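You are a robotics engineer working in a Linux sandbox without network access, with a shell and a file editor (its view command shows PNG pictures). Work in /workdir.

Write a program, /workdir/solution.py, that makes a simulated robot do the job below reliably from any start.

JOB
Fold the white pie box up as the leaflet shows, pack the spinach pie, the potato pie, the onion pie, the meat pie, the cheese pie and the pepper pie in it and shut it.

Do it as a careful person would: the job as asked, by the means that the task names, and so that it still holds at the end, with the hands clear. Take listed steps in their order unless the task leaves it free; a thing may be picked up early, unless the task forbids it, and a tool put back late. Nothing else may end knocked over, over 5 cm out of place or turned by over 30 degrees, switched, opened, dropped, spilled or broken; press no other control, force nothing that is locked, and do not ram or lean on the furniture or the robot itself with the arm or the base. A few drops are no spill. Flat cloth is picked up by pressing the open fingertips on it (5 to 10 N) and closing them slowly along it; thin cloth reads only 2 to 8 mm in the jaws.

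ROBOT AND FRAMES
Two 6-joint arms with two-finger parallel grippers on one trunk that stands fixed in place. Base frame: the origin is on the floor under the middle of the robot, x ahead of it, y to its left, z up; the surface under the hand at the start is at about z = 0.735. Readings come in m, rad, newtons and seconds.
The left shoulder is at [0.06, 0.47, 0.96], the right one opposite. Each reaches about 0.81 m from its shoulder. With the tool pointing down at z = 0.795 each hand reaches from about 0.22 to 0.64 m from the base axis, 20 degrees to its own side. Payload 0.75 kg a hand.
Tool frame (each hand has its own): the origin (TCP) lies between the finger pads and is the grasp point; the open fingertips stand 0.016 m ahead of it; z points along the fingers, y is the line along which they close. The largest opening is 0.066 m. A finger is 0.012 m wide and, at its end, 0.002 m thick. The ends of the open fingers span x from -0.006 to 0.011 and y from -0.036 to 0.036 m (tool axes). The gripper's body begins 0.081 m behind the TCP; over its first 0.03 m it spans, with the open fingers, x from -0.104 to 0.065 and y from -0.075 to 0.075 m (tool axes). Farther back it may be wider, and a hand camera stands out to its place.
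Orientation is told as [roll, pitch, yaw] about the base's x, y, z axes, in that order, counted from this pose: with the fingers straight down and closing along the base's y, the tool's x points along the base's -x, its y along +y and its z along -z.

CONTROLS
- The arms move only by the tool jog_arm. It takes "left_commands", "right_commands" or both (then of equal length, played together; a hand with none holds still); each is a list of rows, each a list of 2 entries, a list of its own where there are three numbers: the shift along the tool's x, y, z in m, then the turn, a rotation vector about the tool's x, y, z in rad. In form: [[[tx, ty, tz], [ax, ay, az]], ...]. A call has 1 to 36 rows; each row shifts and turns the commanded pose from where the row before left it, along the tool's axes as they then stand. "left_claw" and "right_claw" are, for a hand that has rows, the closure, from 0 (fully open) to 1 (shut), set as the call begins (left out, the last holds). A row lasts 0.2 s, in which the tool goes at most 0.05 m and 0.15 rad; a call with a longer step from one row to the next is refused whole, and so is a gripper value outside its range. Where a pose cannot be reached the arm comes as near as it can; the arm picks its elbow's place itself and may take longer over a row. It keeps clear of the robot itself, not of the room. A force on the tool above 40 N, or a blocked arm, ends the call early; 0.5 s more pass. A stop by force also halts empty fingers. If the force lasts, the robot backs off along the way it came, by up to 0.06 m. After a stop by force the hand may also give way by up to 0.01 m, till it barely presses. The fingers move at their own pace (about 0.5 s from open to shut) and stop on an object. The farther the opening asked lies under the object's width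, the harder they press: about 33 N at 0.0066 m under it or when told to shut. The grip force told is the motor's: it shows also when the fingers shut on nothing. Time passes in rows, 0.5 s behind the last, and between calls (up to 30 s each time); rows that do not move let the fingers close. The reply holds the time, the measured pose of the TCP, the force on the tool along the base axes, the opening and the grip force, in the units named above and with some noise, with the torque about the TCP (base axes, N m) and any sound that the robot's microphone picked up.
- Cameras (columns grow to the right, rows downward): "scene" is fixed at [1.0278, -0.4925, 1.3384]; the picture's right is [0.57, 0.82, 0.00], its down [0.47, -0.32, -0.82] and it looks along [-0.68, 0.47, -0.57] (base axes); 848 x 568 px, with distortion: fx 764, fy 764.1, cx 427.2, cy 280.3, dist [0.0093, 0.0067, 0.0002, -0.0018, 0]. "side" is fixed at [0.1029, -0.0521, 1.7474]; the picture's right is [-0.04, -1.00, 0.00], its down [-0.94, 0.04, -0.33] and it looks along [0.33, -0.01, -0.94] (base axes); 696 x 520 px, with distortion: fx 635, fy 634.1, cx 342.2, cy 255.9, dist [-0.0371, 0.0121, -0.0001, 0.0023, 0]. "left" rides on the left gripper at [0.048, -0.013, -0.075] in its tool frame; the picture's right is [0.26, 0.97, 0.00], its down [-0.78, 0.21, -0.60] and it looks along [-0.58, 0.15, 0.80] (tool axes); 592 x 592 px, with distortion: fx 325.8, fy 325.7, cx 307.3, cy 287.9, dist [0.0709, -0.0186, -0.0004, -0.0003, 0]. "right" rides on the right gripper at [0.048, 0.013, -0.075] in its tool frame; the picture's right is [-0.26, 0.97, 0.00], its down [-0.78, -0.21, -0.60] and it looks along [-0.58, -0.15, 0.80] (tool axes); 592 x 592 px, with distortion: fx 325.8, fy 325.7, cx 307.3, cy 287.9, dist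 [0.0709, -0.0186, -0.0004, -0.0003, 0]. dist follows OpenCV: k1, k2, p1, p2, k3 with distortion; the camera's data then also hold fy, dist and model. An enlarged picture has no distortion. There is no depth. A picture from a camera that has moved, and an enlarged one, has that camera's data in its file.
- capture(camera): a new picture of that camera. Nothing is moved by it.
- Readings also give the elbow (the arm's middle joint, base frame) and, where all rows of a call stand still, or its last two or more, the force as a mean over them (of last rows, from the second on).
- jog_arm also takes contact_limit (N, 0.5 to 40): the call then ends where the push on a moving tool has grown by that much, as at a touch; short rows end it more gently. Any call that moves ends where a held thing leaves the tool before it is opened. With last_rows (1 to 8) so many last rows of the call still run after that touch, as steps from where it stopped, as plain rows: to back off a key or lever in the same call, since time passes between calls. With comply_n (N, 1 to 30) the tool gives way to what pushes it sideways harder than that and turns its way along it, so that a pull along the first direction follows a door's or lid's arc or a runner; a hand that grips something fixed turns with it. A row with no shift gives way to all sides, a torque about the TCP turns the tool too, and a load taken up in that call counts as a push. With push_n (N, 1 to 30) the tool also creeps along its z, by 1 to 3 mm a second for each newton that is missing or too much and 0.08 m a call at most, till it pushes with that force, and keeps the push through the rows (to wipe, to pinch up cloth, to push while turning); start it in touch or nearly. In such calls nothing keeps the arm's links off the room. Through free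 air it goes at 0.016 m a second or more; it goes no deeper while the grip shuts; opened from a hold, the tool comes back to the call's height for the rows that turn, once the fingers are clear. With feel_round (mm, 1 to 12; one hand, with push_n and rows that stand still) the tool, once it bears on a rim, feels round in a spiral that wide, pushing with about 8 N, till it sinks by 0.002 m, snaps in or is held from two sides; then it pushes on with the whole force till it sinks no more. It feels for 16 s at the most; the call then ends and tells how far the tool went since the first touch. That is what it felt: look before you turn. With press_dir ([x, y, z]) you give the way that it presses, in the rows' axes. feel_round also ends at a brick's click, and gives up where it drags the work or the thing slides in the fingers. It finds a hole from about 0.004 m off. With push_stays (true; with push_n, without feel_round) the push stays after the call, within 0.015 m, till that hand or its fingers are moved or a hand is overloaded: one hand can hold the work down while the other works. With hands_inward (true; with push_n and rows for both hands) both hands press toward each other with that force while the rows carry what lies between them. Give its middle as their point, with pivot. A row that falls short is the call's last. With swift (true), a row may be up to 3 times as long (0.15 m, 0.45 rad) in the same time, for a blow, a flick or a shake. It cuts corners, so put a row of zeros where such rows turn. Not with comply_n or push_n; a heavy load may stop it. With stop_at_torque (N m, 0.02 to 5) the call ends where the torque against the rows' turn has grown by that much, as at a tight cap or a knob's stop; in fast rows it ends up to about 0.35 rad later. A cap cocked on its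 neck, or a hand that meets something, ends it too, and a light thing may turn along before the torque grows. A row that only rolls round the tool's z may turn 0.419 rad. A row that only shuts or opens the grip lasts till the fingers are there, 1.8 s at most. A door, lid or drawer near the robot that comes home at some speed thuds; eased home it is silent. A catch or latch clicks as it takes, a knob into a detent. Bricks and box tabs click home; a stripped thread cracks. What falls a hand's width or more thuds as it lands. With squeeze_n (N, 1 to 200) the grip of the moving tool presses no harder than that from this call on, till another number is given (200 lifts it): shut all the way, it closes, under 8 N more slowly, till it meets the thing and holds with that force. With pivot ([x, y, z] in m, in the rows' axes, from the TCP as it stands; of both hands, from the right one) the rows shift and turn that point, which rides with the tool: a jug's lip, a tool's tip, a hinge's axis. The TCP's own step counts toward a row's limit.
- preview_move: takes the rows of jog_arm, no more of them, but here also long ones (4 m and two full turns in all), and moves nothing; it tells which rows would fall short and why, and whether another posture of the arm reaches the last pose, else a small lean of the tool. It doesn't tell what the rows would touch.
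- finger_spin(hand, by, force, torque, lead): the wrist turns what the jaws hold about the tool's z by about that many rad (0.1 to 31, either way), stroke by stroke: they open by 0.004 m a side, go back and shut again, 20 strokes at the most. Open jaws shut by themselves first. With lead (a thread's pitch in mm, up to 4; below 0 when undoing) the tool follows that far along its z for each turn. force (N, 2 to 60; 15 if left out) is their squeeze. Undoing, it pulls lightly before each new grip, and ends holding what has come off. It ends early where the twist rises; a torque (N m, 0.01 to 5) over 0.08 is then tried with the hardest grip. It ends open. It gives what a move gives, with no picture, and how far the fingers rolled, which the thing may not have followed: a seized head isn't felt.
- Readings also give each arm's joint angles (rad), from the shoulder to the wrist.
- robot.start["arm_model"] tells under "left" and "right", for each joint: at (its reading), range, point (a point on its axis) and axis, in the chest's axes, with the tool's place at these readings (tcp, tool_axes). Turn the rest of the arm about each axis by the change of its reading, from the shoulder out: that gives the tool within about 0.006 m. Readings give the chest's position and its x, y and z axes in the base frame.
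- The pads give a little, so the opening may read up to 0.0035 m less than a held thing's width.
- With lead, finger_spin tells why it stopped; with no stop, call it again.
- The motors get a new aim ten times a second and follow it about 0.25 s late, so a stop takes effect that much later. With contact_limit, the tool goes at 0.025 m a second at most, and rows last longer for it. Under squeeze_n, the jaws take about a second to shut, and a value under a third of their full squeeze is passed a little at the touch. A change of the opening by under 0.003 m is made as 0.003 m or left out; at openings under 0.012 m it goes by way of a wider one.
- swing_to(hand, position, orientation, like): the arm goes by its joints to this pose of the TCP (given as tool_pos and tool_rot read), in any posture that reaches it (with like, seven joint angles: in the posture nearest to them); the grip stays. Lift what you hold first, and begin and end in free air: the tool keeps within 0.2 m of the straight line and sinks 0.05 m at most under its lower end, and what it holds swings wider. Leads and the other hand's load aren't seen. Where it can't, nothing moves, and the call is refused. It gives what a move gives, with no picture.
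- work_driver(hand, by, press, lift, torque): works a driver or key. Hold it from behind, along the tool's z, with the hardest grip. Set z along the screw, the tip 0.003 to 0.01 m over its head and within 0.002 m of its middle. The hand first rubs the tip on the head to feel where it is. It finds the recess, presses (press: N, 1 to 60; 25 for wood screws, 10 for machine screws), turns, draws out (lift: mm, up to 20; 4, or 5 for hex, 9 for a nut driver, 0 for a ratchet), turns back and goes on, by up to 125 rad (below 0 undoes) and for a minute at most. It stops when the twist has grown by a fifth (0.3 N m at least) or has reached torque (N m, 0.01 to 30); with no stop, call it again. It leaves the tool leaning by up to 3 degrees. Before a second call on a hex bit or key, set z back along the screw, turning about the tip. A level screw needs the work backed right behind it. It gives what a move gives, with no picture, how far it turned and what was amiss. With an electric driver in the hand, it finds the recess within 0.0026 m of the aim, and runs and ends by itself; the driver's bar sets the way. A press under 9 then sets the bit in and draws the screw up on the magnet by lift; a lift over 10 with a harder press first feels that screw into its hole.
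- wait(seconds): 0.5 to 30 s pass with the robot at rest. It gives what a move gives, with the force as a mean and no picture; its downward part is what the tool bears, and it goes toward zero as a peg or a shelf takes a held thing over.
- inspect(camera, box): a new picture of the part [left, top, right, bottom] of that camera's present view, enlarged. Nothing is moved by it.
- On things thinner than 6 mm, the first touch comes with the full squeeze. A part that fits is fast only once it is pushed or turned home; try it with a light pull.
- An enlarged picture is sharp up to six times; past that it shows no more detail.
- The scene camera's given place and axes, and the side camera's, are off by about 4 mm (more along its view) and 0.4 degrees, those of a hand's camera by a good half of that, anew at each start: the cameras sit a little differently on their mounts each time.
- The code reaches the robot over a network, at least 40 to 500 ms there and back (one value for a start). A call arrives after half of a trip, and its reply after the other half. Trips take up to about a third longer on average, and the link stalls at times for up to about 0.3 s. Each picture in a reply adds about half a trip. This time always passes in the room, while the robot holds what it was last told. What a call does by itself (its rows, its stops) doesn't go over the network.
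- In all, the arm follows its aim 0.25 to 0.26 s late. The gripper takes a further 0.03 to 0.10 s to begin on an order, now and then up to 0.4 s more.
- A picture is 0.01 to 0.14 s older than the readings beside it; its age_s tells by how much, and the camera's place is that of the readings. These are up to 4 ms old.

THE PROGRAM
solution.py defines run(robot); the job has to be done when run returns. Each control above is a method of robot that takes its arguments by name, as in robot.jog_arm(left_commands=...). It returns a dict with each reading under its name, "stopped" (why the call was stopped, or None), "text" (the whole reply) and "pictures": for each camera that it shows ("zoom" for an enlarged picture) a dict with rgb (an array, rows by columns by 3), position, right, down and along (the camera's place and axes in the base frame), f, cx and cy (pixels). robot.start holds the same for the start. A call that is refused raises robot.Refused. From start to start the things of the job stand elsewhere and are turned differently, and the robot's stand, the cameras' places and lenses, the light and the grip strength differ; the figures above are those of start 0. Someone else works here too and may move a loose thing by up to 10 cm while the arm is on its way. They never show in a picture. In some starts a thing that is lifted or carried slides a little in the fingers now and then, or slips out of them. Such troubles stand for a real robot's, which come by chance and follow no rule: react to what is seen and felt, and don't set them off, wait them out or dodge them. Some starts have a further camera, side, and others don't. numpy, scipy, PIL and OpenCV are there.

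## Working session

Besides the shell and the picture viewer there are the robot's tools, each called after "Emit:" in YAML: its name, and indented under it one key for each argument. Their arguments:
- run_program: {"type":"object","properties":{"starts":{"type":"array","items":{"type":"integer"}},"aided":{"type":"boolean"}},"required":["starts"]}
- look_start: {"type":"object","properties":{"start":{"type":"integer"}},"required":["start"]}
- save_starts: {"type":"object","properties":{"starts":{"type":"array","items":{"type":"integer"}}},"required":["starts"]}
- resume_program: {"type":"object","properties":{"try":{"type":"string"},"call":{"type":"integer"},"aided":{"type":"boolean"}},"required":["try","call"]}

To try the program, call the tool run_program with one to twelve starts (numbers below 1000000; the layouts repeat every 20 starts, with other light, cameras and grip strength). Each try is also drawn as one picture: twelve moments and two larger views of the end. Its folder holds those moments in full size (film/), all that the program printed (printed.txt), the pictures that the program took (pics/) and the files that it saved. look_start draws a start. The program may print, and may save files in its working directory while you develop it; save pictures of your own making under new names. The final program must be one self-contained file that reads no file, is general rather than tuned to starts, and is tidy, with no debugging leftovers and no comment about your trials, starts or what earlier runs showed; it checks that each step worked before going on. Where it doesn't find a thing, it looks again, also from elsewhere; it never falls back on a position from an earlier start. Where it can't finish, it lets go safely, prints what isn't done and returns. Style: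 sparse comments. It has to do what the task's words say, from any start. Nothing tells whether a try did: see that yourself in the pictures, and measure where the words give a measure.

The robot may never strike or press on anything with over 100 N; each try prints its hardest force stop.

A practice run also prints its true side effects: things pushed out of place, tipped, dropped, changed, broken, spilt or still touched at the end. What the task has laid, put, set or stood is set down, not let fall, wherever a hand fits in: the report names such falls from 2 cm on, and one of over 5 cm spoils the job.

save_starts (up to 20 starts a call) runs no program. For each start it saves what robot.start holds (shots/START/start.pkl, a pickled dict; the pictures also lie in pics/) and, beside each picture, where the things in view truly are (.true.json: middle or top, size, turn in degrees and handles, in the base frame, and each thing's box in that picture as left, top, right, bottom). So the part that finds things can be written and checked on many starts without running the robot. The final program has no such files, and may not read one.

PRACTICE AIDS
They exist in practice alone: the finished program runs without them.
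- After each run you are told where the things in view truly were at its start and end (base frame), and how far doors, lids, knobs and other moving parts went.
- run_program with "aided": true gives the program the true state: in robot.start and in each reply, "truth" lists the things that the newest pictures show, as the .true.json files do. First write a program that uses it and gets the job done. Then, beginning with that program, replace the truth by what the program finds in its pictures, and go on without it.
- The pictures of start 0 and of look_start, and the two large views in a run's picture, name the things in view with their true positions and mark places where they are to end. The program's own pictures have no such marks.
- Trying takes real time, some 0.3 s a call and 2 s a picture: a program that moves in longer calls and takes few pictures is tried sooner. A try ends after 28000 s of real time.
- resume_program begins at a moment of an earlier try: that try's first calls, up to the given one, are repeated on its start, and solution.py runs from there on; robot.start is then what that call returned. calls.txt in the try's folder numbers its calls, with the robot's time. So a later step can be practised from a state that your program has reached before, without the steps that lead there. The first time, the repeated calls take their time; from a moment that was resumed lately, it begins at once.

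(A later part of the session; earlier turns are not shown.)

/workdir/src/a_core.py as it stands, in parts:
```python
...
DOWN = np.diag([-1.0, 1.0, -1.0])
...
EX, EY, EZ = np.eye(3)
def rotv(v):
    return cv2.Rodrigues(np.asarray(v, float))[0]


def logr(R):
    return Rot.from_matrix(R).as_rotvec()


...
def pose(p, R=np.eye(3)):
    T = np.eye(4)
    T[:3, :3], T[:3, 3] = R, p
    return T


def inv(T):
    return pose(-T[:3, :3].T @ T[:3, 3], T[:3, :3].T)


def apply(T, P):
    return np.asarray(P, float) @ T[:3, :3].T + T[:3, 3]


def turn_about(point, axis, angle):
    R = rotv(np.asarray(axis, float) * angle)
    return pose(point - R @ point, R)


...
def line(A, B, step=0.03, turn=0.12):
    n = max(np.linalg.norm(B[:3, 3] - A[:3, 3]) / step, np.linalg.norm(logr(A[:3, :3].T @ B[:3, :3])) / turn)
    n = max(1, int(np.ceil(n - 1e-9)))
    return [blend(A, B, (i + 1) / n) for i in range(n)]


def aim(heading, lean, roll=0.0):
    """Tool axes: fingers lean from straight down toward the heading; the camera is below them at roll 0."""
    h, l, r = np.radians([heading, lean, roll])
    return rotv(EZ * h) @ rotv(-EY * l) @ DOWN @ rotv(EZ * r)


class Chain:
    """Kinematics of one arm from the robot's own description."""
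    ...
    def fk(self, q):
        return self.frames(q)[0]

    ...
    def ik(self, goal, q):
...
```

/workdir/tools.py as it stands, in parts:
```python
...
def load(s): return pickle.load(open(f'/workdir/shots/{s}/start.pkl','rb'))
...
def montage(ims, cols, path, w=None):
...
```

View /workdir/pics/m0.png

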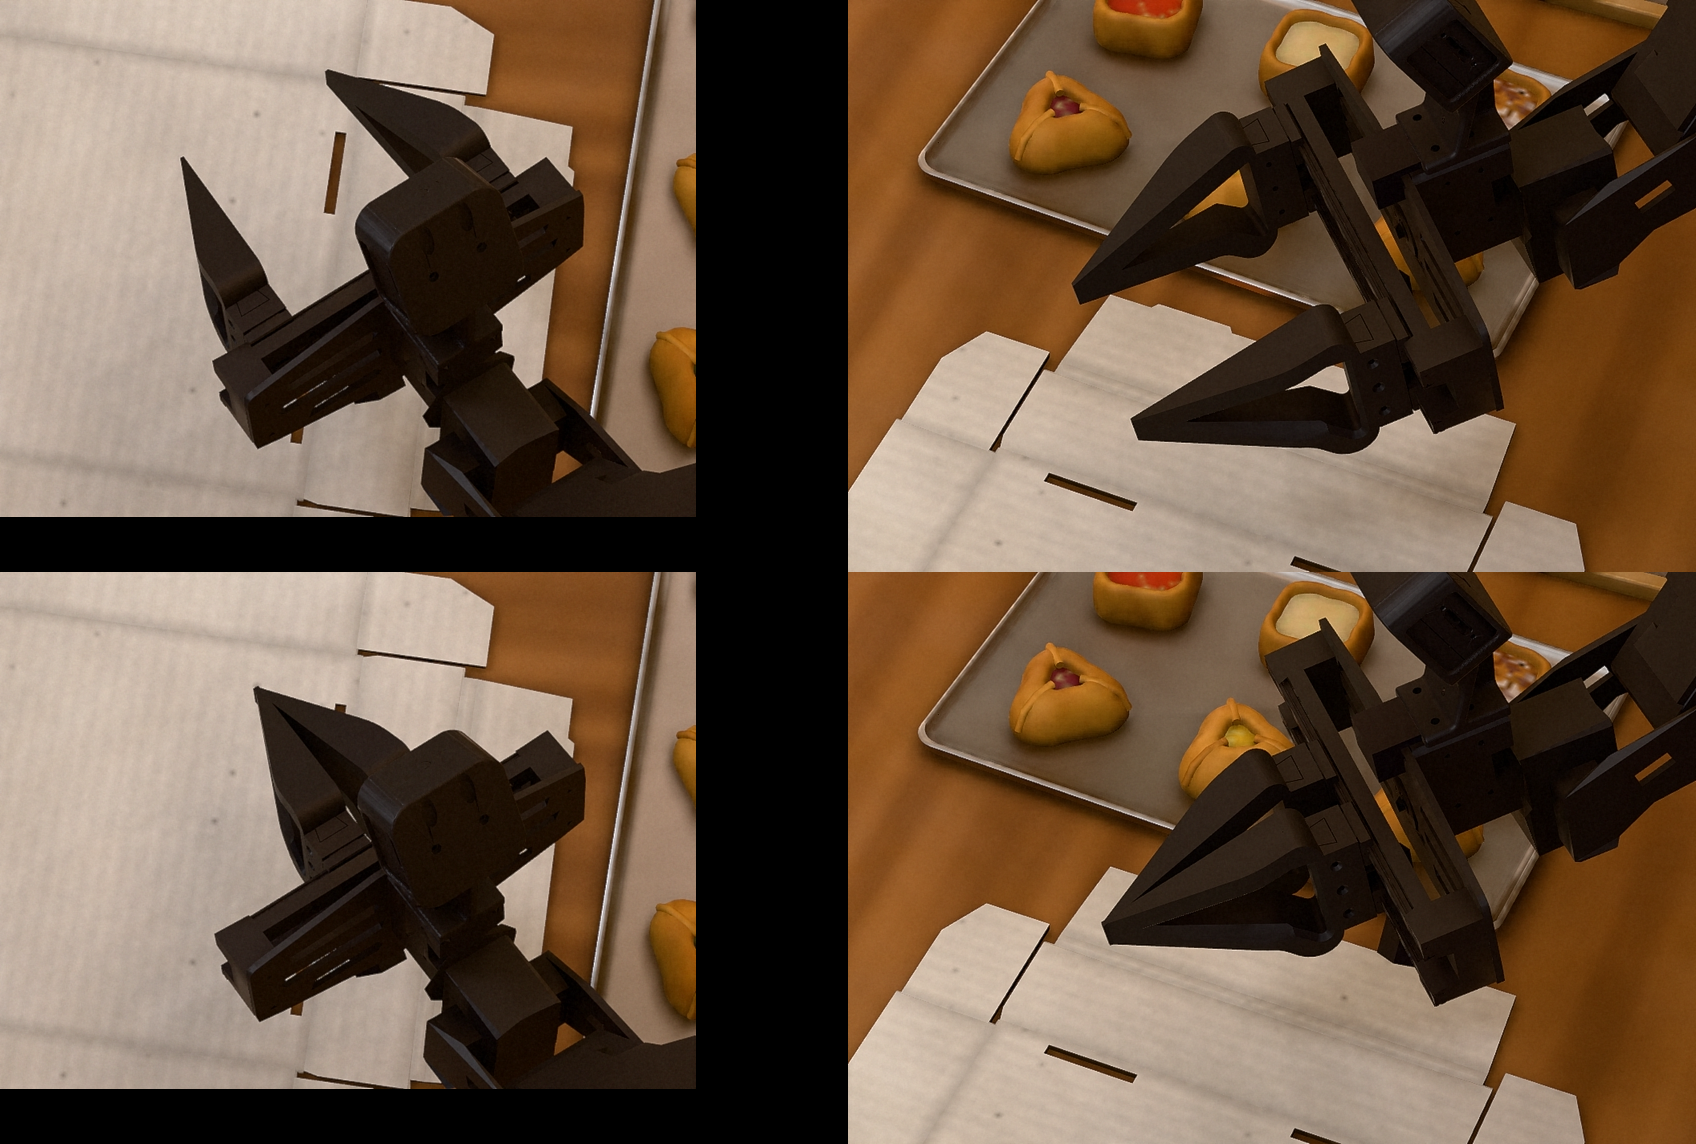

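View /workdir/pics/m1.png

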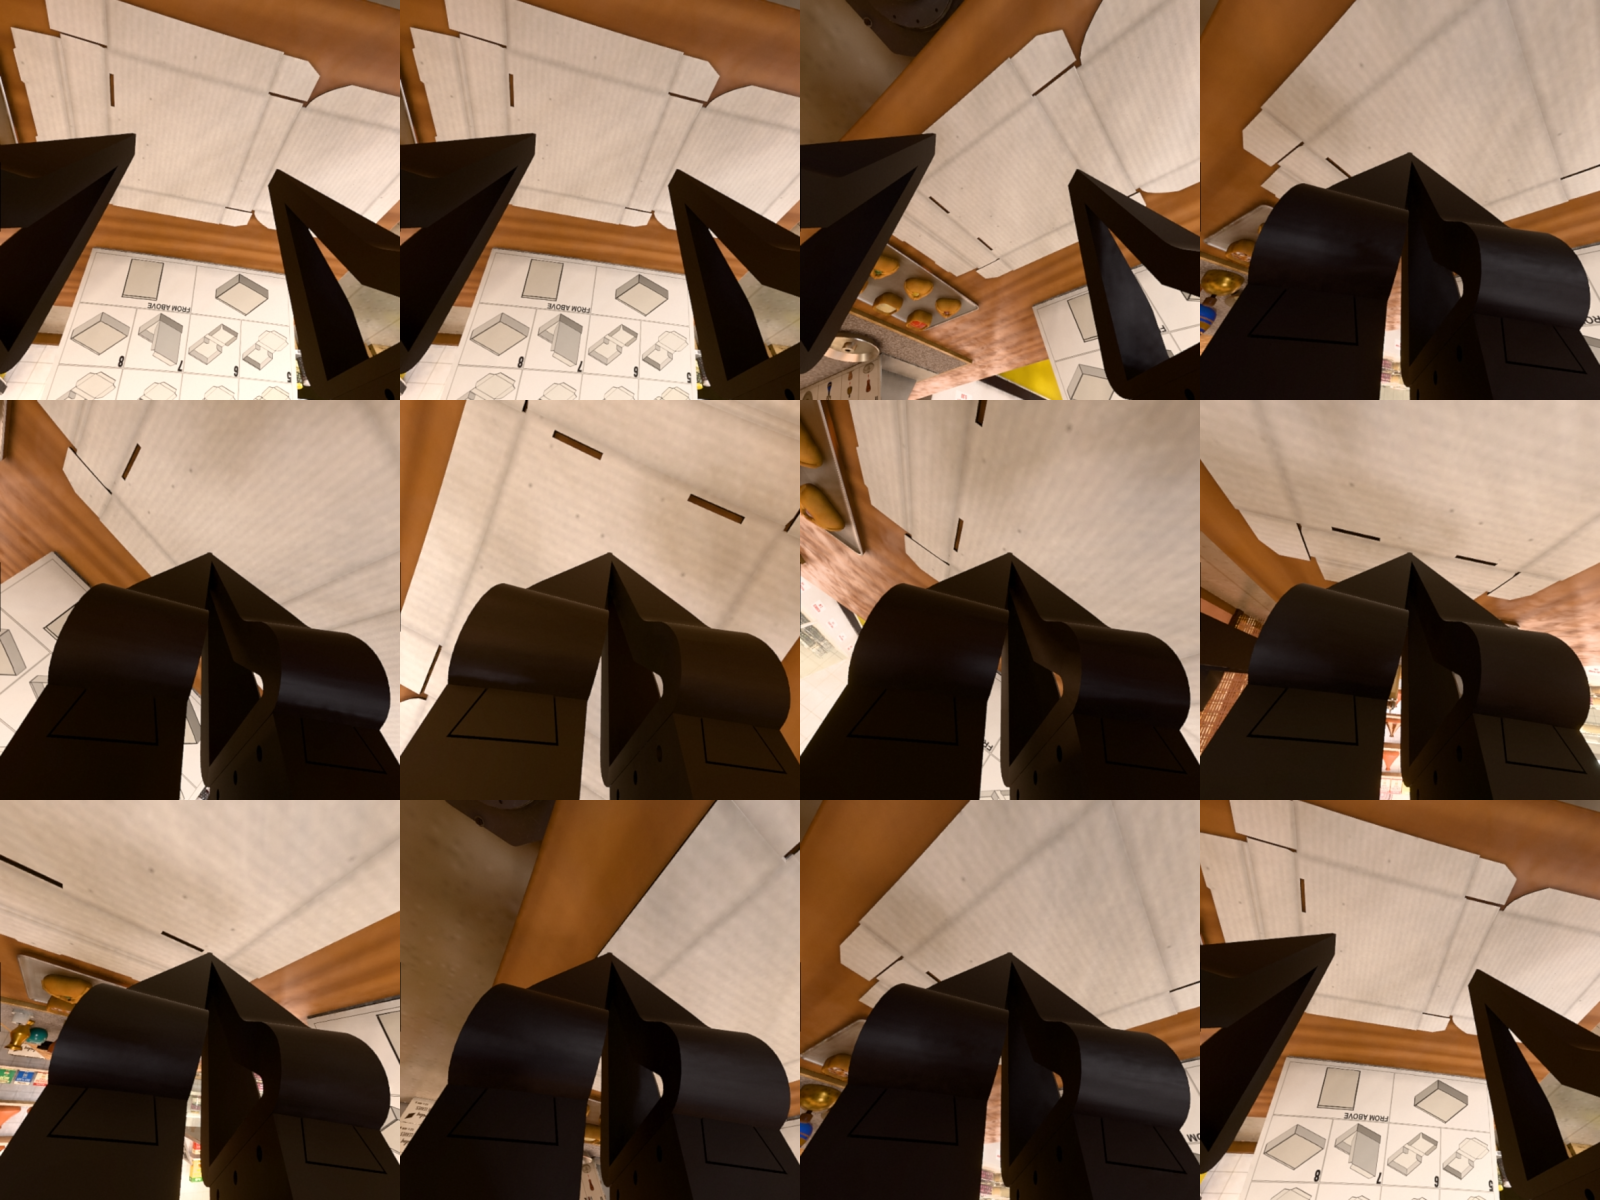

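```bash
cd /workdir; cat > src/b_box.py <<'EOF'


# The blank, in mm: u across it, v along it toward the lid; the origin is in the middle of the floor panel.
CARD = 0.003


def _mirror(points):
    return [(-u, v) for u, v in reversed(points)]


def _panels():
    def both(half):
        return half + _mirror(half)

    panels = {
        'floor': (None, None, both([(91.5, -96.5), (91.5, 96.5)])),
        'front': ('floor', ((0, -96.5), (-1, 0)), both([(92.7, -140.5), (92.7, -96.5)])),
        'top': ('front', ((0, -139.5), (-1, 0)), both([(88.4, -146.3), (88.8, -140.5)])),
        'inner': ('top', ((0, -146.3), (-1, 0)), both([(85.5, -188.5), (88.4, -146.3)])),
        'back': ('floor', ((0, 96.5), (1, 0)), both([(91.3, 96.5), (91.3, 139.7)])),
        'lid': ('back', ((0, 139.5), (1, 0)), both([(87.6, 139.7), (87.6, 322.2)])),
        'lip': ('lid', ((0, 321.5), (1, 0)), both([(81.5, 322.2), (70.3, 356.2)])),
    }
    for s in (1, -1):
        def side(points):
            return points if s > 0 else _mirror(points)
        panels['side', s] = ('floor', ((91.5 * s, 0), (0, -s)),
                             side([(91.5, -93.5), (134.4, -93.5), (134.4, 93.5), (91.5, 93.5)]))
        panels['ear', s] = (('side', s), ((0, -93.3), (-1, 0)),
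                            side([(94.8, -149.7), (122.4, -149.7), (132.3, -130.2), (132.3, -93.5), (94.8, -93.5)]))
        panels['heel', s] = (('side', s), ((0, 93.3), (1, 0)),
                             side([(94.8, 93.5), (132.3, 93.5), (132.3, 123.2), (122.2, 143), (94.8, 143)]))
        panels['wing', s] = ('lid', ((86.5 * s, 0), (0, -s)),
                             side([(87.6, 146), (96, 149), (104.5, 156), (113, 167.3), (121.6, 183), (121.6, 302),
                                   (87.6, 315)]))
    out = {}
    for name, (parent, hinge, outline) in panels.items():
        if hinge:
            hinge = (np.r_[hinge[0], 0] / 1000, np.r_[hinge[1], 0.0])
        out[name] = (parent, hinge, np.array(outline) / 1000)
    return out


PANELS = _panels()
SLOTS = [np.array([(a, -93), (a, -88.2), (b, -88.2), (b, -93)]) / 1000 for a, b in ((32.2, 68.5), (-68.5, -32.2))]
TABS = [np.array([(a, -188.5), (a + 1.5, -191.4), (b - 1.5, -191.4), (b, -188.5)]) / 1000
        for a, b in ((32.5, 68.5), (-68.5, -32.5))]


def panel_frames(angles):
    """Each panel's pose in the box frame for fold angles in degrees."""
    frames = {}
    for name, (parent, hinge, _) in PANELS.items():
        if parent is None:
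            frames[name] = np.eye(4)
        else:
            frames[name] = frames[parent] @ turn_about(*hinge, np.radians(angles.get(name, 0.0)))
    return frames


def _inside(outline, xy, margin=0.0):
    edge = np.roll(outline, -1, 0) - outline
    normal = np.c_[edge[:, 1], -edge[:, 0]] / np.linalg.norm(edge, axis=1)[:, None]
    return (xy @ normal.T - (outline * normal).sum(1) < margin).all(1)


def _free_edges(step=0.004):
    """Points along the cut edges of each panel, with their outward normals."""
    out = {}
    for name, (_, _, outline) in PANELS.items():
        loops = [outline] + (SLOTS if name == 'floor' else TABS if name == 'inner' else [])
        pts, normals = [], []
        for loop in loops:
            for a, b in zip(loop, np.roll(loop, -1, 0)):
                length = np.linalg.norm(b - a)
                n = int(round(length / step))
                for i in range(n):
                    pts.append(a + (b - a) * (i + 0.5) / n)
                    normals.append(np.array([b[1] - a[1], a[0] - b[0]]) / length)
        pts, normals = np.array(pts), np.array(normals)
        beyond = pts + 0.0004 * normals
        joined = np.any([_inside(p[2], beyond) for p in PANELS.values()] + [_inside(t, beyond) for t in TABS], 0)
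        joined &= ~np.any([_inside(s[::-1], beyond) for s in SLOTS], 0)
        out[name] = (pts, normals, ~joined)
    return out


EDGES = _free_edges()


class View:
    """One picture with its lens; T is the camera's pose as the robot gives it."""

    def __init__(self, picture):
        self.rgb = picture['rgb']
        axes = np.c_[picture['right'], picture['down'], picture['along']]
        u, _, vt = np.linalg.svd(axes)
        self.T = pose(picture['position'], u @ vt)
        self.f = np.array([picture['f'], picture.get('fy', picture['f'])])
        self.c = np.array([picture['cx'], picture['cy']])
        dist = picture.get('dist')
        self.dist = np.zeros(5) if dist is None else np.asarray(dist, float)
        self.size = np.array(self.rgb.shape[1::-1])

    def pixels(self, P):
        """Pixels of points given in the camera's frame."""
        z = np.maximum(P[..., 2], 1e-3)
        x, y = np.clip(P[..., 0] / z, -1.3, 1.3), np.clip(P[..., 1] / z, -1.3, 1.3)
        k1, k2, p1, p2, k3 = self.dist
        r2 = x * x + y * y
        g = 1 + r2 * (k1 + r2 * (k2 + r2 * k3))
        xd = x * g + 2 * p1 * x * y + p2 * (r2 + 2 * x * x)
        yd = y * g + p1 * (r2 + 2 * y * y) + 2 * p2 * x * y
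        return np.stack([xd, yd], -1) * self.f + self.c

    def rays(self, px):
        K = np.array([[self.f[0], 0, self.c[0]], [0, self.f[1], self.c[1]], [0, 0, 1]])
        xy = cv2.undistortPoints(np.asarray(px, float).reshape(-1, 1, 2), K, self.dist).reshape(-1, 2)
        return np.c_[xy, np.ones(len(xy))]

    def within(self, px, margin=2):
        return ((px >= margin) & (px <= self.size - 1 - margin)).all(-1)


def sample(image, px):
    px = px.astype(np.float32)
    flat = px.reshape(-1, px.shape[-2], 2)
    out = cv2.remap(image, flat[..., 0], flat[..., 1], cv2.INTER_LINEAR, borderMode=cv2.BORDER_REPLICATE)
    return out.reshape(px.shape[:-1] + image.shape[2:])
EOF
cat > t_pnp.py <<'EOF'
import sys,pickle; sys.path.insert(0,'/workdir')
exec(open('src/a_core.py').read()+open('src/b_box.py').read())
import tools
np.set_printoptions(suppress=True,precision=1,linewidth=200)
log=pickle.load(open('runs/003_start13/log.pkl','rb'))
B=pose([0.4368,0.024,0.7365],rotv(EZ*np.radians(-1.2)))
P=np.vstack([np.c_[e[0][e[2]],np.full(e[2].sum(),0.0015)] for e in EDGES.values()]); N=np.vstack([np.c_[e[1][e[2]],np.zeros(e[2].sum())] for e in EDGES.values()])
def fit(v,C):
    img=cv2.GaussianBlur(v.rgb.astype(np.float32),(0,0),0.7)
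    for L in (45,30,20,12,8,5,4,3):
        px=v.pixels(apply(C,P)); n=v.pixels(apply(C,P+N*0.0005))-px
        t=v.pixels(apply(C,P+np.cross(EZ,N)*0.0005))-px; t/=np.linalg.norm(t,axis=1)[:,None]+1e-9
        m=np.c_[t[:,1],-t[:,0]]; m*=np.sign((m*n).sum(1))[:,None]
        s=np.arange(-L-3,L+3.1,0.5)
        pr=sample(img,px[:,None]+s[None,:,None]*m[:,None])
        b=pr[...,2]; g=b[:,:-4]-b[:,4:]
        out=pr[:,np.minimum(np.arange(len(s)-4)+10,len(s)-1),0]
        g=np.where(out>55,g,0) if L>5 else np.where(out>42,g,0)
        k=(g*(1-0.3*np.abs(s[2:-2])/L)).argmax(1); i=np.arange(len(k)); k=np.clip(k,1,g.shape[1]-2)
        a,c,d=g[i,k-1],g[i,k],g[i,k+1]
        off=s[2:-2][k]+0.5*np.clip(0.5*(a-d)/np.minimum(a-2*c+d,-1e-6),-1,1)
        ok=(c>35)&v.within(px+off[:,None]*m,4)&v.within(px,4)&(apply(C,P)[:,2]>0.03)
        tg=px+off[:,None]*m
        def res(x):
            C2=pose(x[:3],rotv(x[3:]))@C
            return np.r_[((v.pixels(apply(C2,P[ok]))-tg[ok])*m[ok]).sum(1),x[:3]*(L*200 if L>8 else 50)]
        r=least_squares(res,np.zeros(6),loss='cauchy',f_scale=max(0.6,L/5),x_scale=[.001]*3+[.005]*3)
        C=pose(r.x[:3],rotv(r.x[3:]))@C
    return C,ok.sum(),np.median(np.abs(r.fun[:-3]))
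ims=[];out=[]
for h,cmd,r,p in log:
    v=View(p); M=pose(r[h+'_tool_pos'], Rot.from_euler('xyz',r[h+'_tool_rot']).as_matrix()@DOWN)
    C,n,e=fit(v,inv(v.T)@B)
    Tc=B@inv(C); X=inv(M)@v.T; Mt=Tc@inv(X); D=inv(M)@Mt
    print(h,n,round(e,2),'base dp',(Mt[:3,3]-M[:3,3])*1000,'dr',np.degrees(logr(Mt[:3,:3]@M[:3,:3].T)),'| tool dp',D[:3,3]*1000,'dr',np.degrees(logr(D[:3,:3])))
    im=v.rgb.copy()
    for q in v.pixels(apply(C,P)): cv2.circle(im,(int(round(q[0])),int(round(q[1]))),1,(0,0,255),-1)
    ims.append(im); out.append((h,r[h+'_joint angles'],M,Mt,n,e))
tools.montage(ims,6,'pics/m0.png',w=330); pickle.dump(out,open('pnp.pkl','wb'))
EOF
python3 t_pnp.py
```

```text
left 349 0.17 base dp [-2.9 -1.5  0.7] dr [-0.3  0.2 -2.5] | tool dp [ 2.9 -1.5 -0.7] dr [0.3 0.2 2.5]
left 346 0.18 base dp [-2.9 -1.4  0.5] dr [-0.3  0.2 -2.5] | tool dp [ 2.9 -1.4 -0.5] dr [0.3 0.2 2.5]
left 297 0.18 base dp [-1.5  0.8  0.1] dr [-0.2  0.2 -2.4] | tool dp [ 1.6 -0.7 -0.1] dr [ 0.3 -0.   2.4]
left 155 0.2 base dp [-1.7  0.9 -0.2] dr [ 0.3 -0.2 -2.2] | tool dp [ 1.8 -0.7 -0.1] dr [0.  0.1 2.3]
left 106 0.18 base dp [-3.  -2.3  2.7] dr [ 0.6 -0.2 -2.1] | tool dp [ 3.5 -1.6 -2.5] dr [-0.3  0.4  2.2]
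left 129 0.28 base dp [ 0.2 -4.5  1.7] dr [ 0.8 -1.2 -1.9] | tool dp [4.8 0.4 0.3] dr [0.3 0.  2.3]
left 105 0.22 base dp [-3.1 -1.1  0.6] dr [ 0.9 -0.6 -2.2] | tool dp [ 3.  -0.9 -1.1] dr [-0.2  0.3  2.4]
left 179 0.24 base dp [ 1.4  2.2 -1.4] dr [ 0.2 -1.4 -1.8] | tool dp [2.6 1.4 0.1] dr [-0.3  0.1  2.2]
left 91 0.15 base dp [-1.8  2.6 -0.5] dr [ 0.8 -1.3 -1.3] | tool dp [ 2.9 -0.9 -1.1] dr [-0.6  0.3  1.9]
left 31 0.07 base dp [-0.2  1.6 -0.5] dr [ 0.2 -0.3 -2.2] | tool dp [1.6 0.4 0.2] dr [-0.   0.1  2.2]
left 139 0.22 base dp [-1.9  0.7 -0.5] dr [ 0.3 -0.2 -2.2] | tool dp [ 1.8 -1.   0.2] dr [-0.   0.1  2.3]
left 337 0.19 base dp [-3.1 -1.6  0.4] dr [-0.3  0.2 -2.5] | tool dp [ 3.1 -1.6 -0.4] dr [0.3 0.2 2.5]
right 252 0.2 base dp [ 3.4 -3.5 -1. ] dr [-1.3  0.2 -2.7] | tool dp [-3.3 -3.5  1. ] dr [1.3 0.2 2.7]
right 254 0.2 base dp [ 3.4 -3.5 -1. ] dr [-1.3  0.2 -2.7] | tool dp [-3.4 -3.5  1.1] dr [1.3 0.2 2.7]
right 345 0.18 base dp [ 2.9 -3.7 -0.2] dr [-1.2  0.2 -2.4] | tool dp [ 1.  -4.5  0.3] dr [0.5 1.1 2.4]
right 226 0.23 base dp [ 2.1 -3.1 -1.1] dr [-0.8  0.7 -2.3] | tool dp [ 1.2 -3.6  0.9] dr [0.4 1.1 2.3]
right 98 0.2 base dp [ 2.  -2.6 -2.3] dr [-0.4  1.4 -2. ] | tool dp [-2.9 -2.2  1.8] dr [1.2 0.2 2.2]
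right 56 0.42 base dp [ 1.7 -3.4 -3.5] dr [-0.1  1.6 -2.1] | tool dp [-4.4  1.4  2.3] dr [ 0.6 -1.   2.4]
right 81 0.24 base dp [ 1.  -1.2 -1.3] dr [-0.3  1.7 -2.1] | tool dp [-0.9 -1.6  1. ] dr [1.3 0.6 2.4]
right 70 0.15 base dp [-2.2 -0.2 -3.1] dr [-0.8  1.8 -1.5] | tool dp [1.7 2.3 2.6] dr [-0.8  0.8  2.1]
right 39 0.04 base dp [-0.8 -2.5 -2.7] dr [-0.5  2.  -1.7] | tool dp [ 3.7 -0.1  1.1] dr [-0.6  1.2  2.3]
right 104 0.36 base dp [ 1.2 -3.1 -2. ] dr [-0.8  0.6 -2.1] | tool dp [ 2.8 -2.1  1.6] dr [0.1 1.  2.1]
right 207 0.26 base dp [ 2.  -3.4 -1.5] dr [-0.9  0.6 -2.3] | tool dp [ 1.5 -3.7  1.3] dr [0.5 1.1 2.3]
right 254 0.22 base dp [ 3.2 -3.6 -0.9] dr [-1.3  0.1 -2.6] | tool dp [-3.2 -3.6  0.9] dr [1.3 0.2 2.6]
```

View /workdir/pics/m0.png

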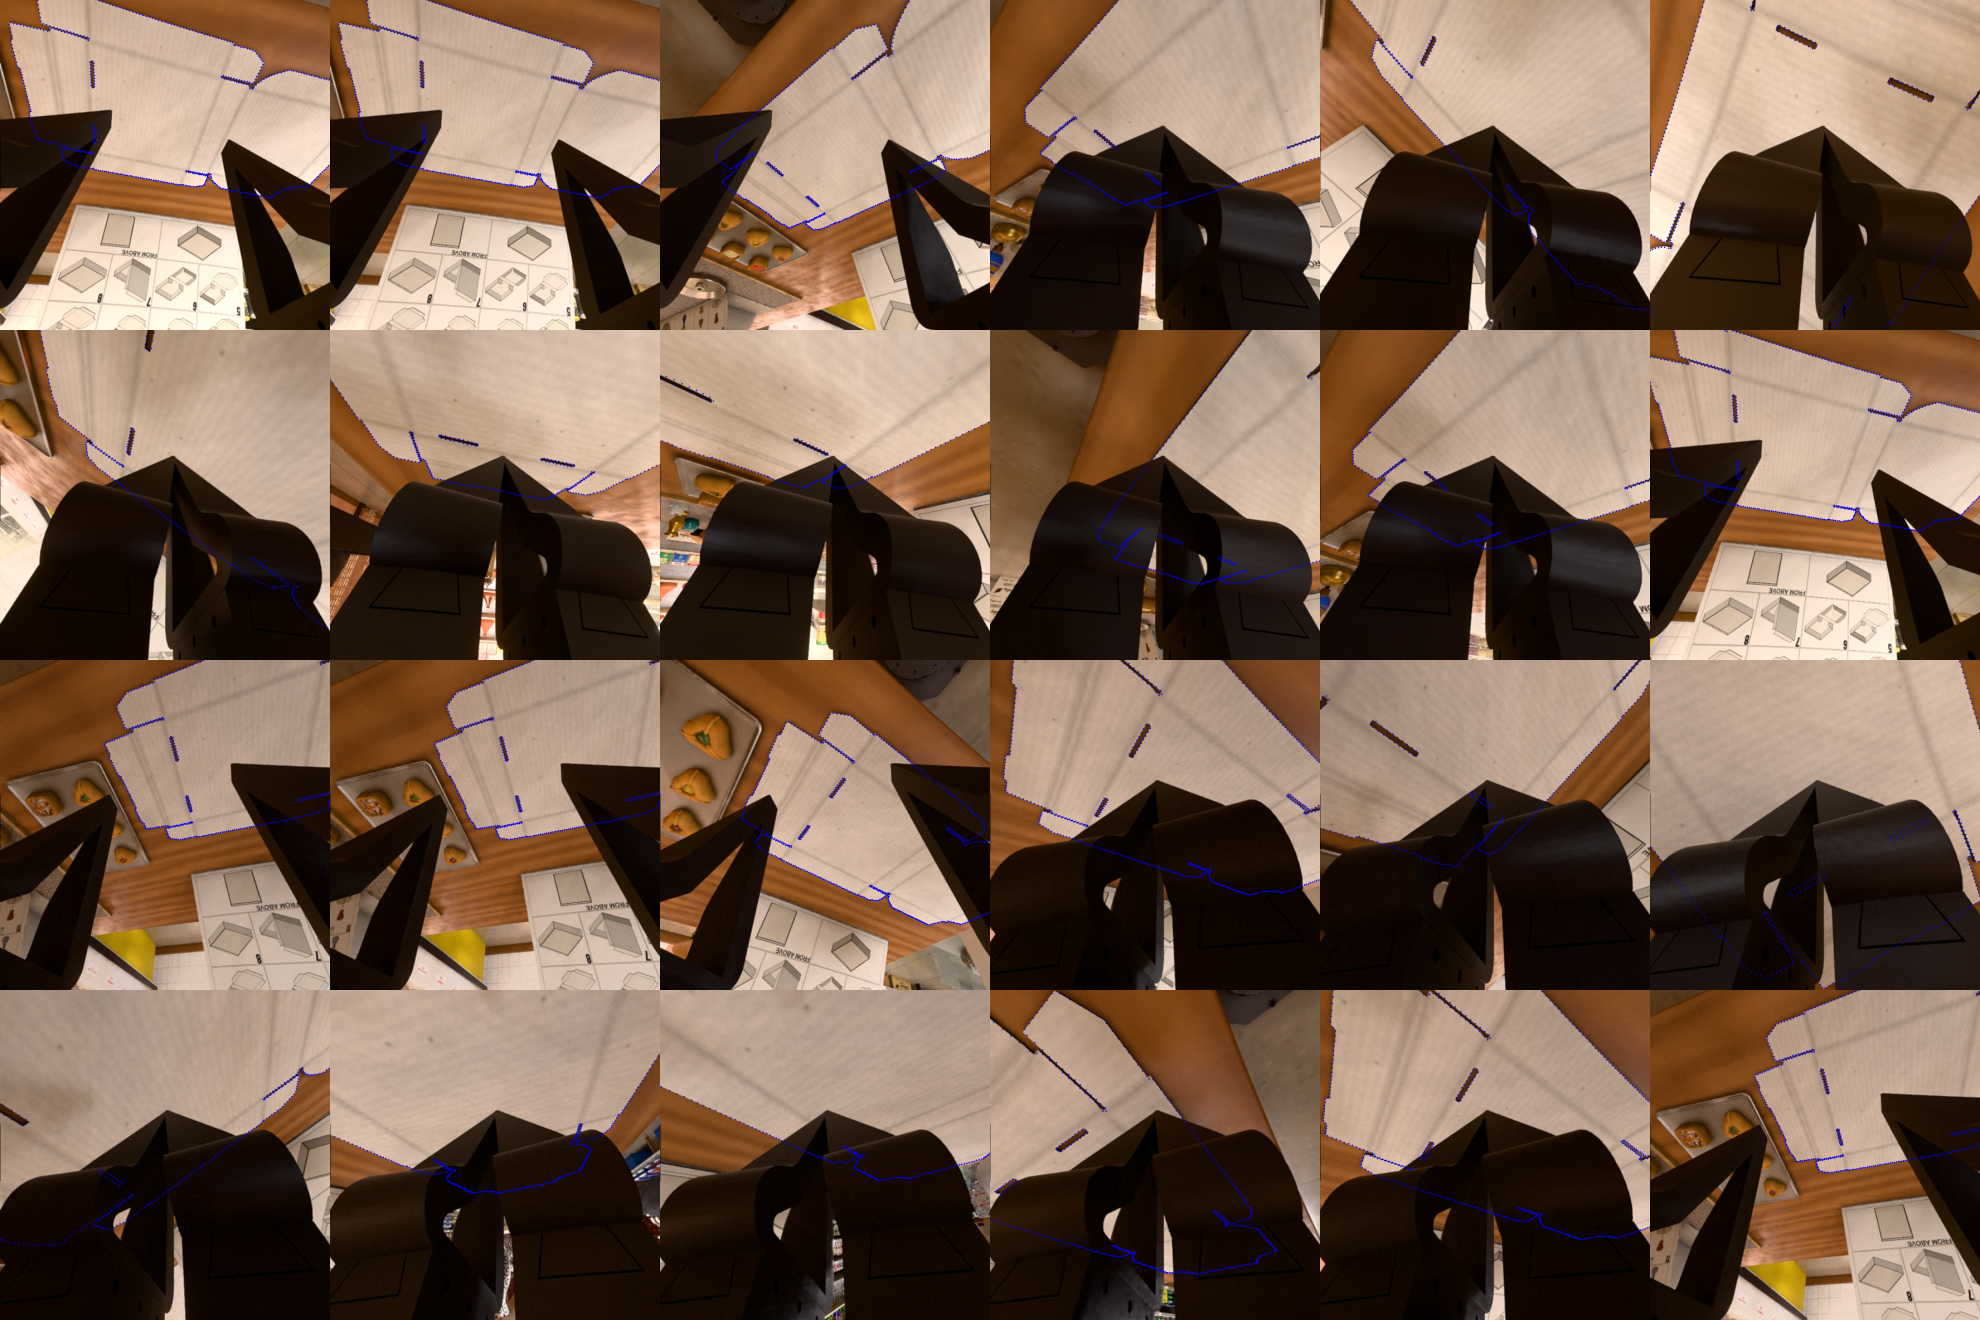

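```bash
cd /workdir; cat > src/x_exp2.py <<'EOF'
import pickle
def run(robot):
    r=robot.start
    def meas(r,h): return pose(r[h+'_tool_pos'], Rot.from_euler('xyz',r[h+'_tool_rot']).as_matrix()@DOWN)
    cmd={h:meas(r,h) for h in ('left','right')}
    ch={h:Chain(r['arm_model'][h],np.array(r['chest position'])) for h in cmd}
    log=[]
    def send(paths,tag):
        kw={}
        n=max(len(p) for p in paths.values())
        for h,ps in paths.items():
            rows=[]
            for P in ps+[ps[-1]]*(n-len(ps)):
                D=inv(cmd[h])@P; rows.append([D[:3,3].tolist(),logr(D[:3,:3]).tolist()]); cmd[h]=P
            kw[h+'_commands']=rows
        r=robot.jog_arm(**kw)
        log.append((tag,{h:cmd[h].copy() for h in cmd},{k:v for k,v in r.items() if k!='pictures'}))
        return r
    rng=np.random.default_rng(0)
    for (x,y,z,hd,ln,ro) in [(0.40,0.16,0.82,-45,15,0),(0.50,0.12,0.80,-60,30,40)]:
        G={h:pose([x,y*sg,z],aim(hd*sg,ln,ro*sg)) for h,sg in (('left',1),('right',-1))}
        r=send({h:line(cmd[h],G[h]) for h in cmd},'far')
        q0={h:ch[h].ik(G[h],np.array(r[h+'_joint angles'])[ch[h].keep])[0] for h in cmd}
        for k in range(3):
            r=robot.wait(seconds=3); log.append(('wait',{h:cmd[h].copy() for h in cmd},{k:v for k,v in r.items() if k!='pictures'}))
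        sg=np.array([1,-1,1,1,1,1.])
        for a in list(np.arange(0.006,0.061,0.006))+list(np.arange(0.054,-0.061,-0.006))+[0.0,0.06,0.0,-0.06]:
            r=send({h:line(cmd[h],ch[h].fk(q0[h]+a*sg),0.01) for h in cmd},'step %.3f'%a)
    pickle.dump((log,robot.start['arm_model']),open('log.pkl','wb'))
EOF
cat src/a_core.py src/x_exp2.py > solution.py
```

```text
(no output)
```

Emit:
run_program:
  starts: [13,6]

```text
start 13: the program ran to its end; ended at 91 s after 76 calls; force stops 0; side effects: none; picture: runs/004_start13/film.png
truly, at the start (base frame, m): white pie box middle [0.437, 0.024, 0.736], turned -1.0 degrees; spinach pie middle [0.407, -0.229, 0.75], turned -99.0 degrees; white pie box inside top [0.437, 0.026, 0.738], turned -1.0 degrees; potato pie middle [0.487, -0.234, 0.75], turned -90.0 degrees; onion pie middle [0.567, -0.239, 0.75], turned -81.0 degrees; meat pie middle [0.406, -0.31, 0.75], turned -99.0 degrees; cheese pie middle [0.486, -0.314, 0.75], turned -90.0 degrees; pepper pie middle [0.566, -0.319, 0.75], turned -81.0 degrees; pierced wind cover middle [0.432, -0.455, 0.77], turned -90.0 degrees; baking tray middle [0.488, -0.274, 0.739], turned -93.0 degrees; bowl grommet middle [0.337, -0.45, 0.755], turned -90.0 degrees; brass shaft sleeve middle [0.332, -0.53, 0.775], turned -90.0 degrees; clay pipe bowl middle [0.412, -0.555, 0.772], turned -90.0 degrees; white pie box inner wall middle [0.433, -0.143, 0.736], turned to 0.0 degrees (shut 90.0, open 0.0); white pie box left side middle [0.323, 0.027, 0.736], turned to 0.0 degrees (shut 90.0, open 0.0); white pie box wall top middle [0.433, -0.119, 0.736], turned to 0.0 degrees (shut 90.0, open 0.0)
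truly, at the end (base frame, m): white pie box middle [0.437, 0.024, 0.736], turned -1.0 degrees; spinach pie middle [0.407, -0.229, 0.75], turned -99.0 degrees; white pie box inside top [0.437, 0.026, 0.738], turned -1.0 degrees; potato pie middle [0.487, -0.234, 0.75], turned -90.0 degrees; onion pie middle [0.567, -0.239, 0.75], turned -81.0 degrees; meat pie middle [0.406, -0.31, 0.75], turned -99.0 degrees; cheese pie middle [0.486, -0.314, 0.75], turned -90.0 degrees; pepper pie middle [0.566, -0.319, 0.75], turned -81.0 degrees; white pie box right back ear middle [0.552, 0.139, 0.736], turned to 0.0 degrees (shut 90.0, open 0.0); white pie box right front ear middle [0.547, -0.098, 0.736], turned to -0.0 degrees (shut 90.0, open 0.0); white pie box back wall middle [0.439, 0.143, 0.736], turned to -0.0 degrees (shut 90.0, open 0.0); white pie box inner wall middle [0.433, -0.143, 0.736], turned to 0.0 degrees (shut 90.0, open 0.0); white pie box wall top middle [0.433, -0.119, 0.736], turned to 0.0 degrees (shut 90.0, open 0.0); white pie box right lid wing middle [0.545, 0.256, 0.736], turned to 0.0 degrees (shut 90.0, open 0.0); white pie box front wall middle [0.434, -0.094, 0.736], turned to -0.0 degrees (shut 90.0, open 0.0); white pie box right side middle [0.55, 0.022, 0.736], turned to 0.0 degrees (shut 90.0, open 0.0)
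truly, parts that move: white pie box inner wall turns from 90 (shut) to 0 (open) degrees: 0 at the start, 0 to 0 on the way, 0 at the end; white pie box left side turns from 90 (shut) to 0 (open) degrees: 0 at the start, 0 to 0 on the way, 0 at the end; white pie box wall top turns from 90 (shut) to 0 (open) degrees: 0 at the start, 0 to 0 on the way, 0 at the end; white pie box back wall turns from 90 (shut) to 0 (open) degrees: -0 at the start, -0 to -0 on the way, -0 at the end; white pie box front wall turns from 90 (shut) to 0 (open) degrees: -0 at the start, -0 to -0 on the way, -0 at the end; white pie box left back ear turns from 90 (shut) to 0 (open) degrees: 0 at the start, 0 to 0 on the way, 0 at the end; white pie box left front ear turns from 90 (shut) to 0 (open) degrees: -0 at the start, -0 to -0 on the way, -0 at the end; white pie box lid turns from 90 (shut) to 0 (open) degrees: 0 at the start, 0 to 0 on the way, 0 at the end

start 6: the program ran to its end; ended at 104 s after 76 calls; force stops 0; side effects: none; picture: runs/004_start6/film.png
truly, at the start (base frame, m): white pie box middle [0.432, 0.098, 0.736], turned 1.0 degrees; spinach pie middle [0.329, -0.208, 0.75], turned -93.0 degrees; white pie box inside top [0.432, 0.099, 0.738], turned 1.0 degrees; potato pie middle [0.409, -0.205, 0.75], turned -84.0 degrees; onion pie middle [0.489, -0.201, 0.75], turned -75.0 degrees; meat pie middle [0.336, -0.288, 0.75], turned -93.0 degrees; cheese pie middle [0.416, -0.284, 0.75], turned -84.0 degrees; pepper pie middle [0.496, -0.28, 0.75], turned -75.0 degrees; pierced wind cover middle [0.382, -0.405, 0.77], turned -90.0 degrees; clay pipe bowl middle [0.362, -0.505, 0.772], turned -90.0 degrees; white pie box left front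 ear middle [0.321, -0.024, 0.736], turned to 0.0 degrees (shut 90.0, open 0.0); white pie box left side middle [0.319, 0.096, 0.736], turned to 0.0 degrees (shut 90.0, open 0.0); white pie box front wall middle [0.434, -0.021, 0.736], turned to -0.0 degrees (shut 90.0, open 0.0); white pie box wall top middle [0.434, -0.045, 0.736], turned to 0.0 degrees (shut 90.0, open 0.0); brass shaft sleeve middle [0.282, -0.48, 0.775], turned -90.0 degrees; ash plate middle [0.492, -0.485, 0.751], turned -90.0 degrees
truly, at the end (base frame, m): white pie box middle [0.432, 0.098, 0.736], turned 1.0 degrees; spinach pie middle [0.329, -0.208, 0.75], turned -93.0 degrees; white pie box inside top [0.432, 0.099, 0.738], turned 1.0 degrees; potato pie middle [0.409, -0.205, 0.75], turned -84.0 degrees; onion pie middle [0.489, -0.201, 0.75], turned -75.0 degrees; meat pie middle [0.336, -0.288, 0.75], turned -93.0 degrees; cheese pie middle [0.416, -0.284, 0.75], turned -84.0 degrees; pepper pie middle [0.496, -0.28, 0.75], turned -75.0 degrees; white pie box right side middle [0.545, 0.099, 0.736], turned to 0.0 degrees (shut 90.0, open 0.0); white pie box right back ear middle [0.544, 0.217, 0.736], turned to 0.0 degrees (shut 90.0, open 0.0); white pie box right front ear middle [0.547, -0.021, 0.736], turned to 0.0 degrees (shut 90.0, open 0.0); white pie box back wall middle [0.431, 0.216, 0.736], turned to -0.0 degrees (shut 90.0, open 0.0); white pie box inner wall middle [0.434, -0.07, 0.736], turned to 0.0 degrees (shut 90.0, open 0.0); white pie box wall top middle [0.434, -0.045, 0.736], turned to 0.0 degrees (shut 90.0, open 0.0); baking tray middle [0.414, -0.244, 0.739], turned -87.0 degrees; white pie box front wall middle [0.434, -0.021, 0.736], turned to -0.0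 degrees (shut 90.0, open 0.0)
truly, parts that move: white pie box left front ear turns from 90 (shut) to 0 (open) degrees: 0 at the start, 0 to 0 on the way, 0 at the end; white pie box left side turns from 90 (shut) to 0 (open) degrees: 0 at the start, 0 to 0 on the way, 0 at the end; white pie box front wall turns from 90 (shut) to 0 (open) degrees: -0 at the start, -0 to -0 on the way, -0 at the end; white pie box wall top turns from 90 (shut) to 0 (open) degrees: 0 at the start, 0 to 0 on the way, 0 at the end; white pie box back wall turns from 90 (shut) to 0 (open) degrees: -0 at the start, -0 to -0 on the way, -0 at the end; white pie box left back ear turns from 90 (shut) to 0 (open) degrees: 0 at the start, 0 to 0 on the way, 0 at the end; white pie box inner wall turns from 90 (shut) to 0 (open) degrees: 0 at the start, 0 to 0 on the way, 0 at the end; white pie box right side turns from 90 (shut) to 0 (open) degrees: 0 at the start, 0 to 0 on the way, 0 at the end
```

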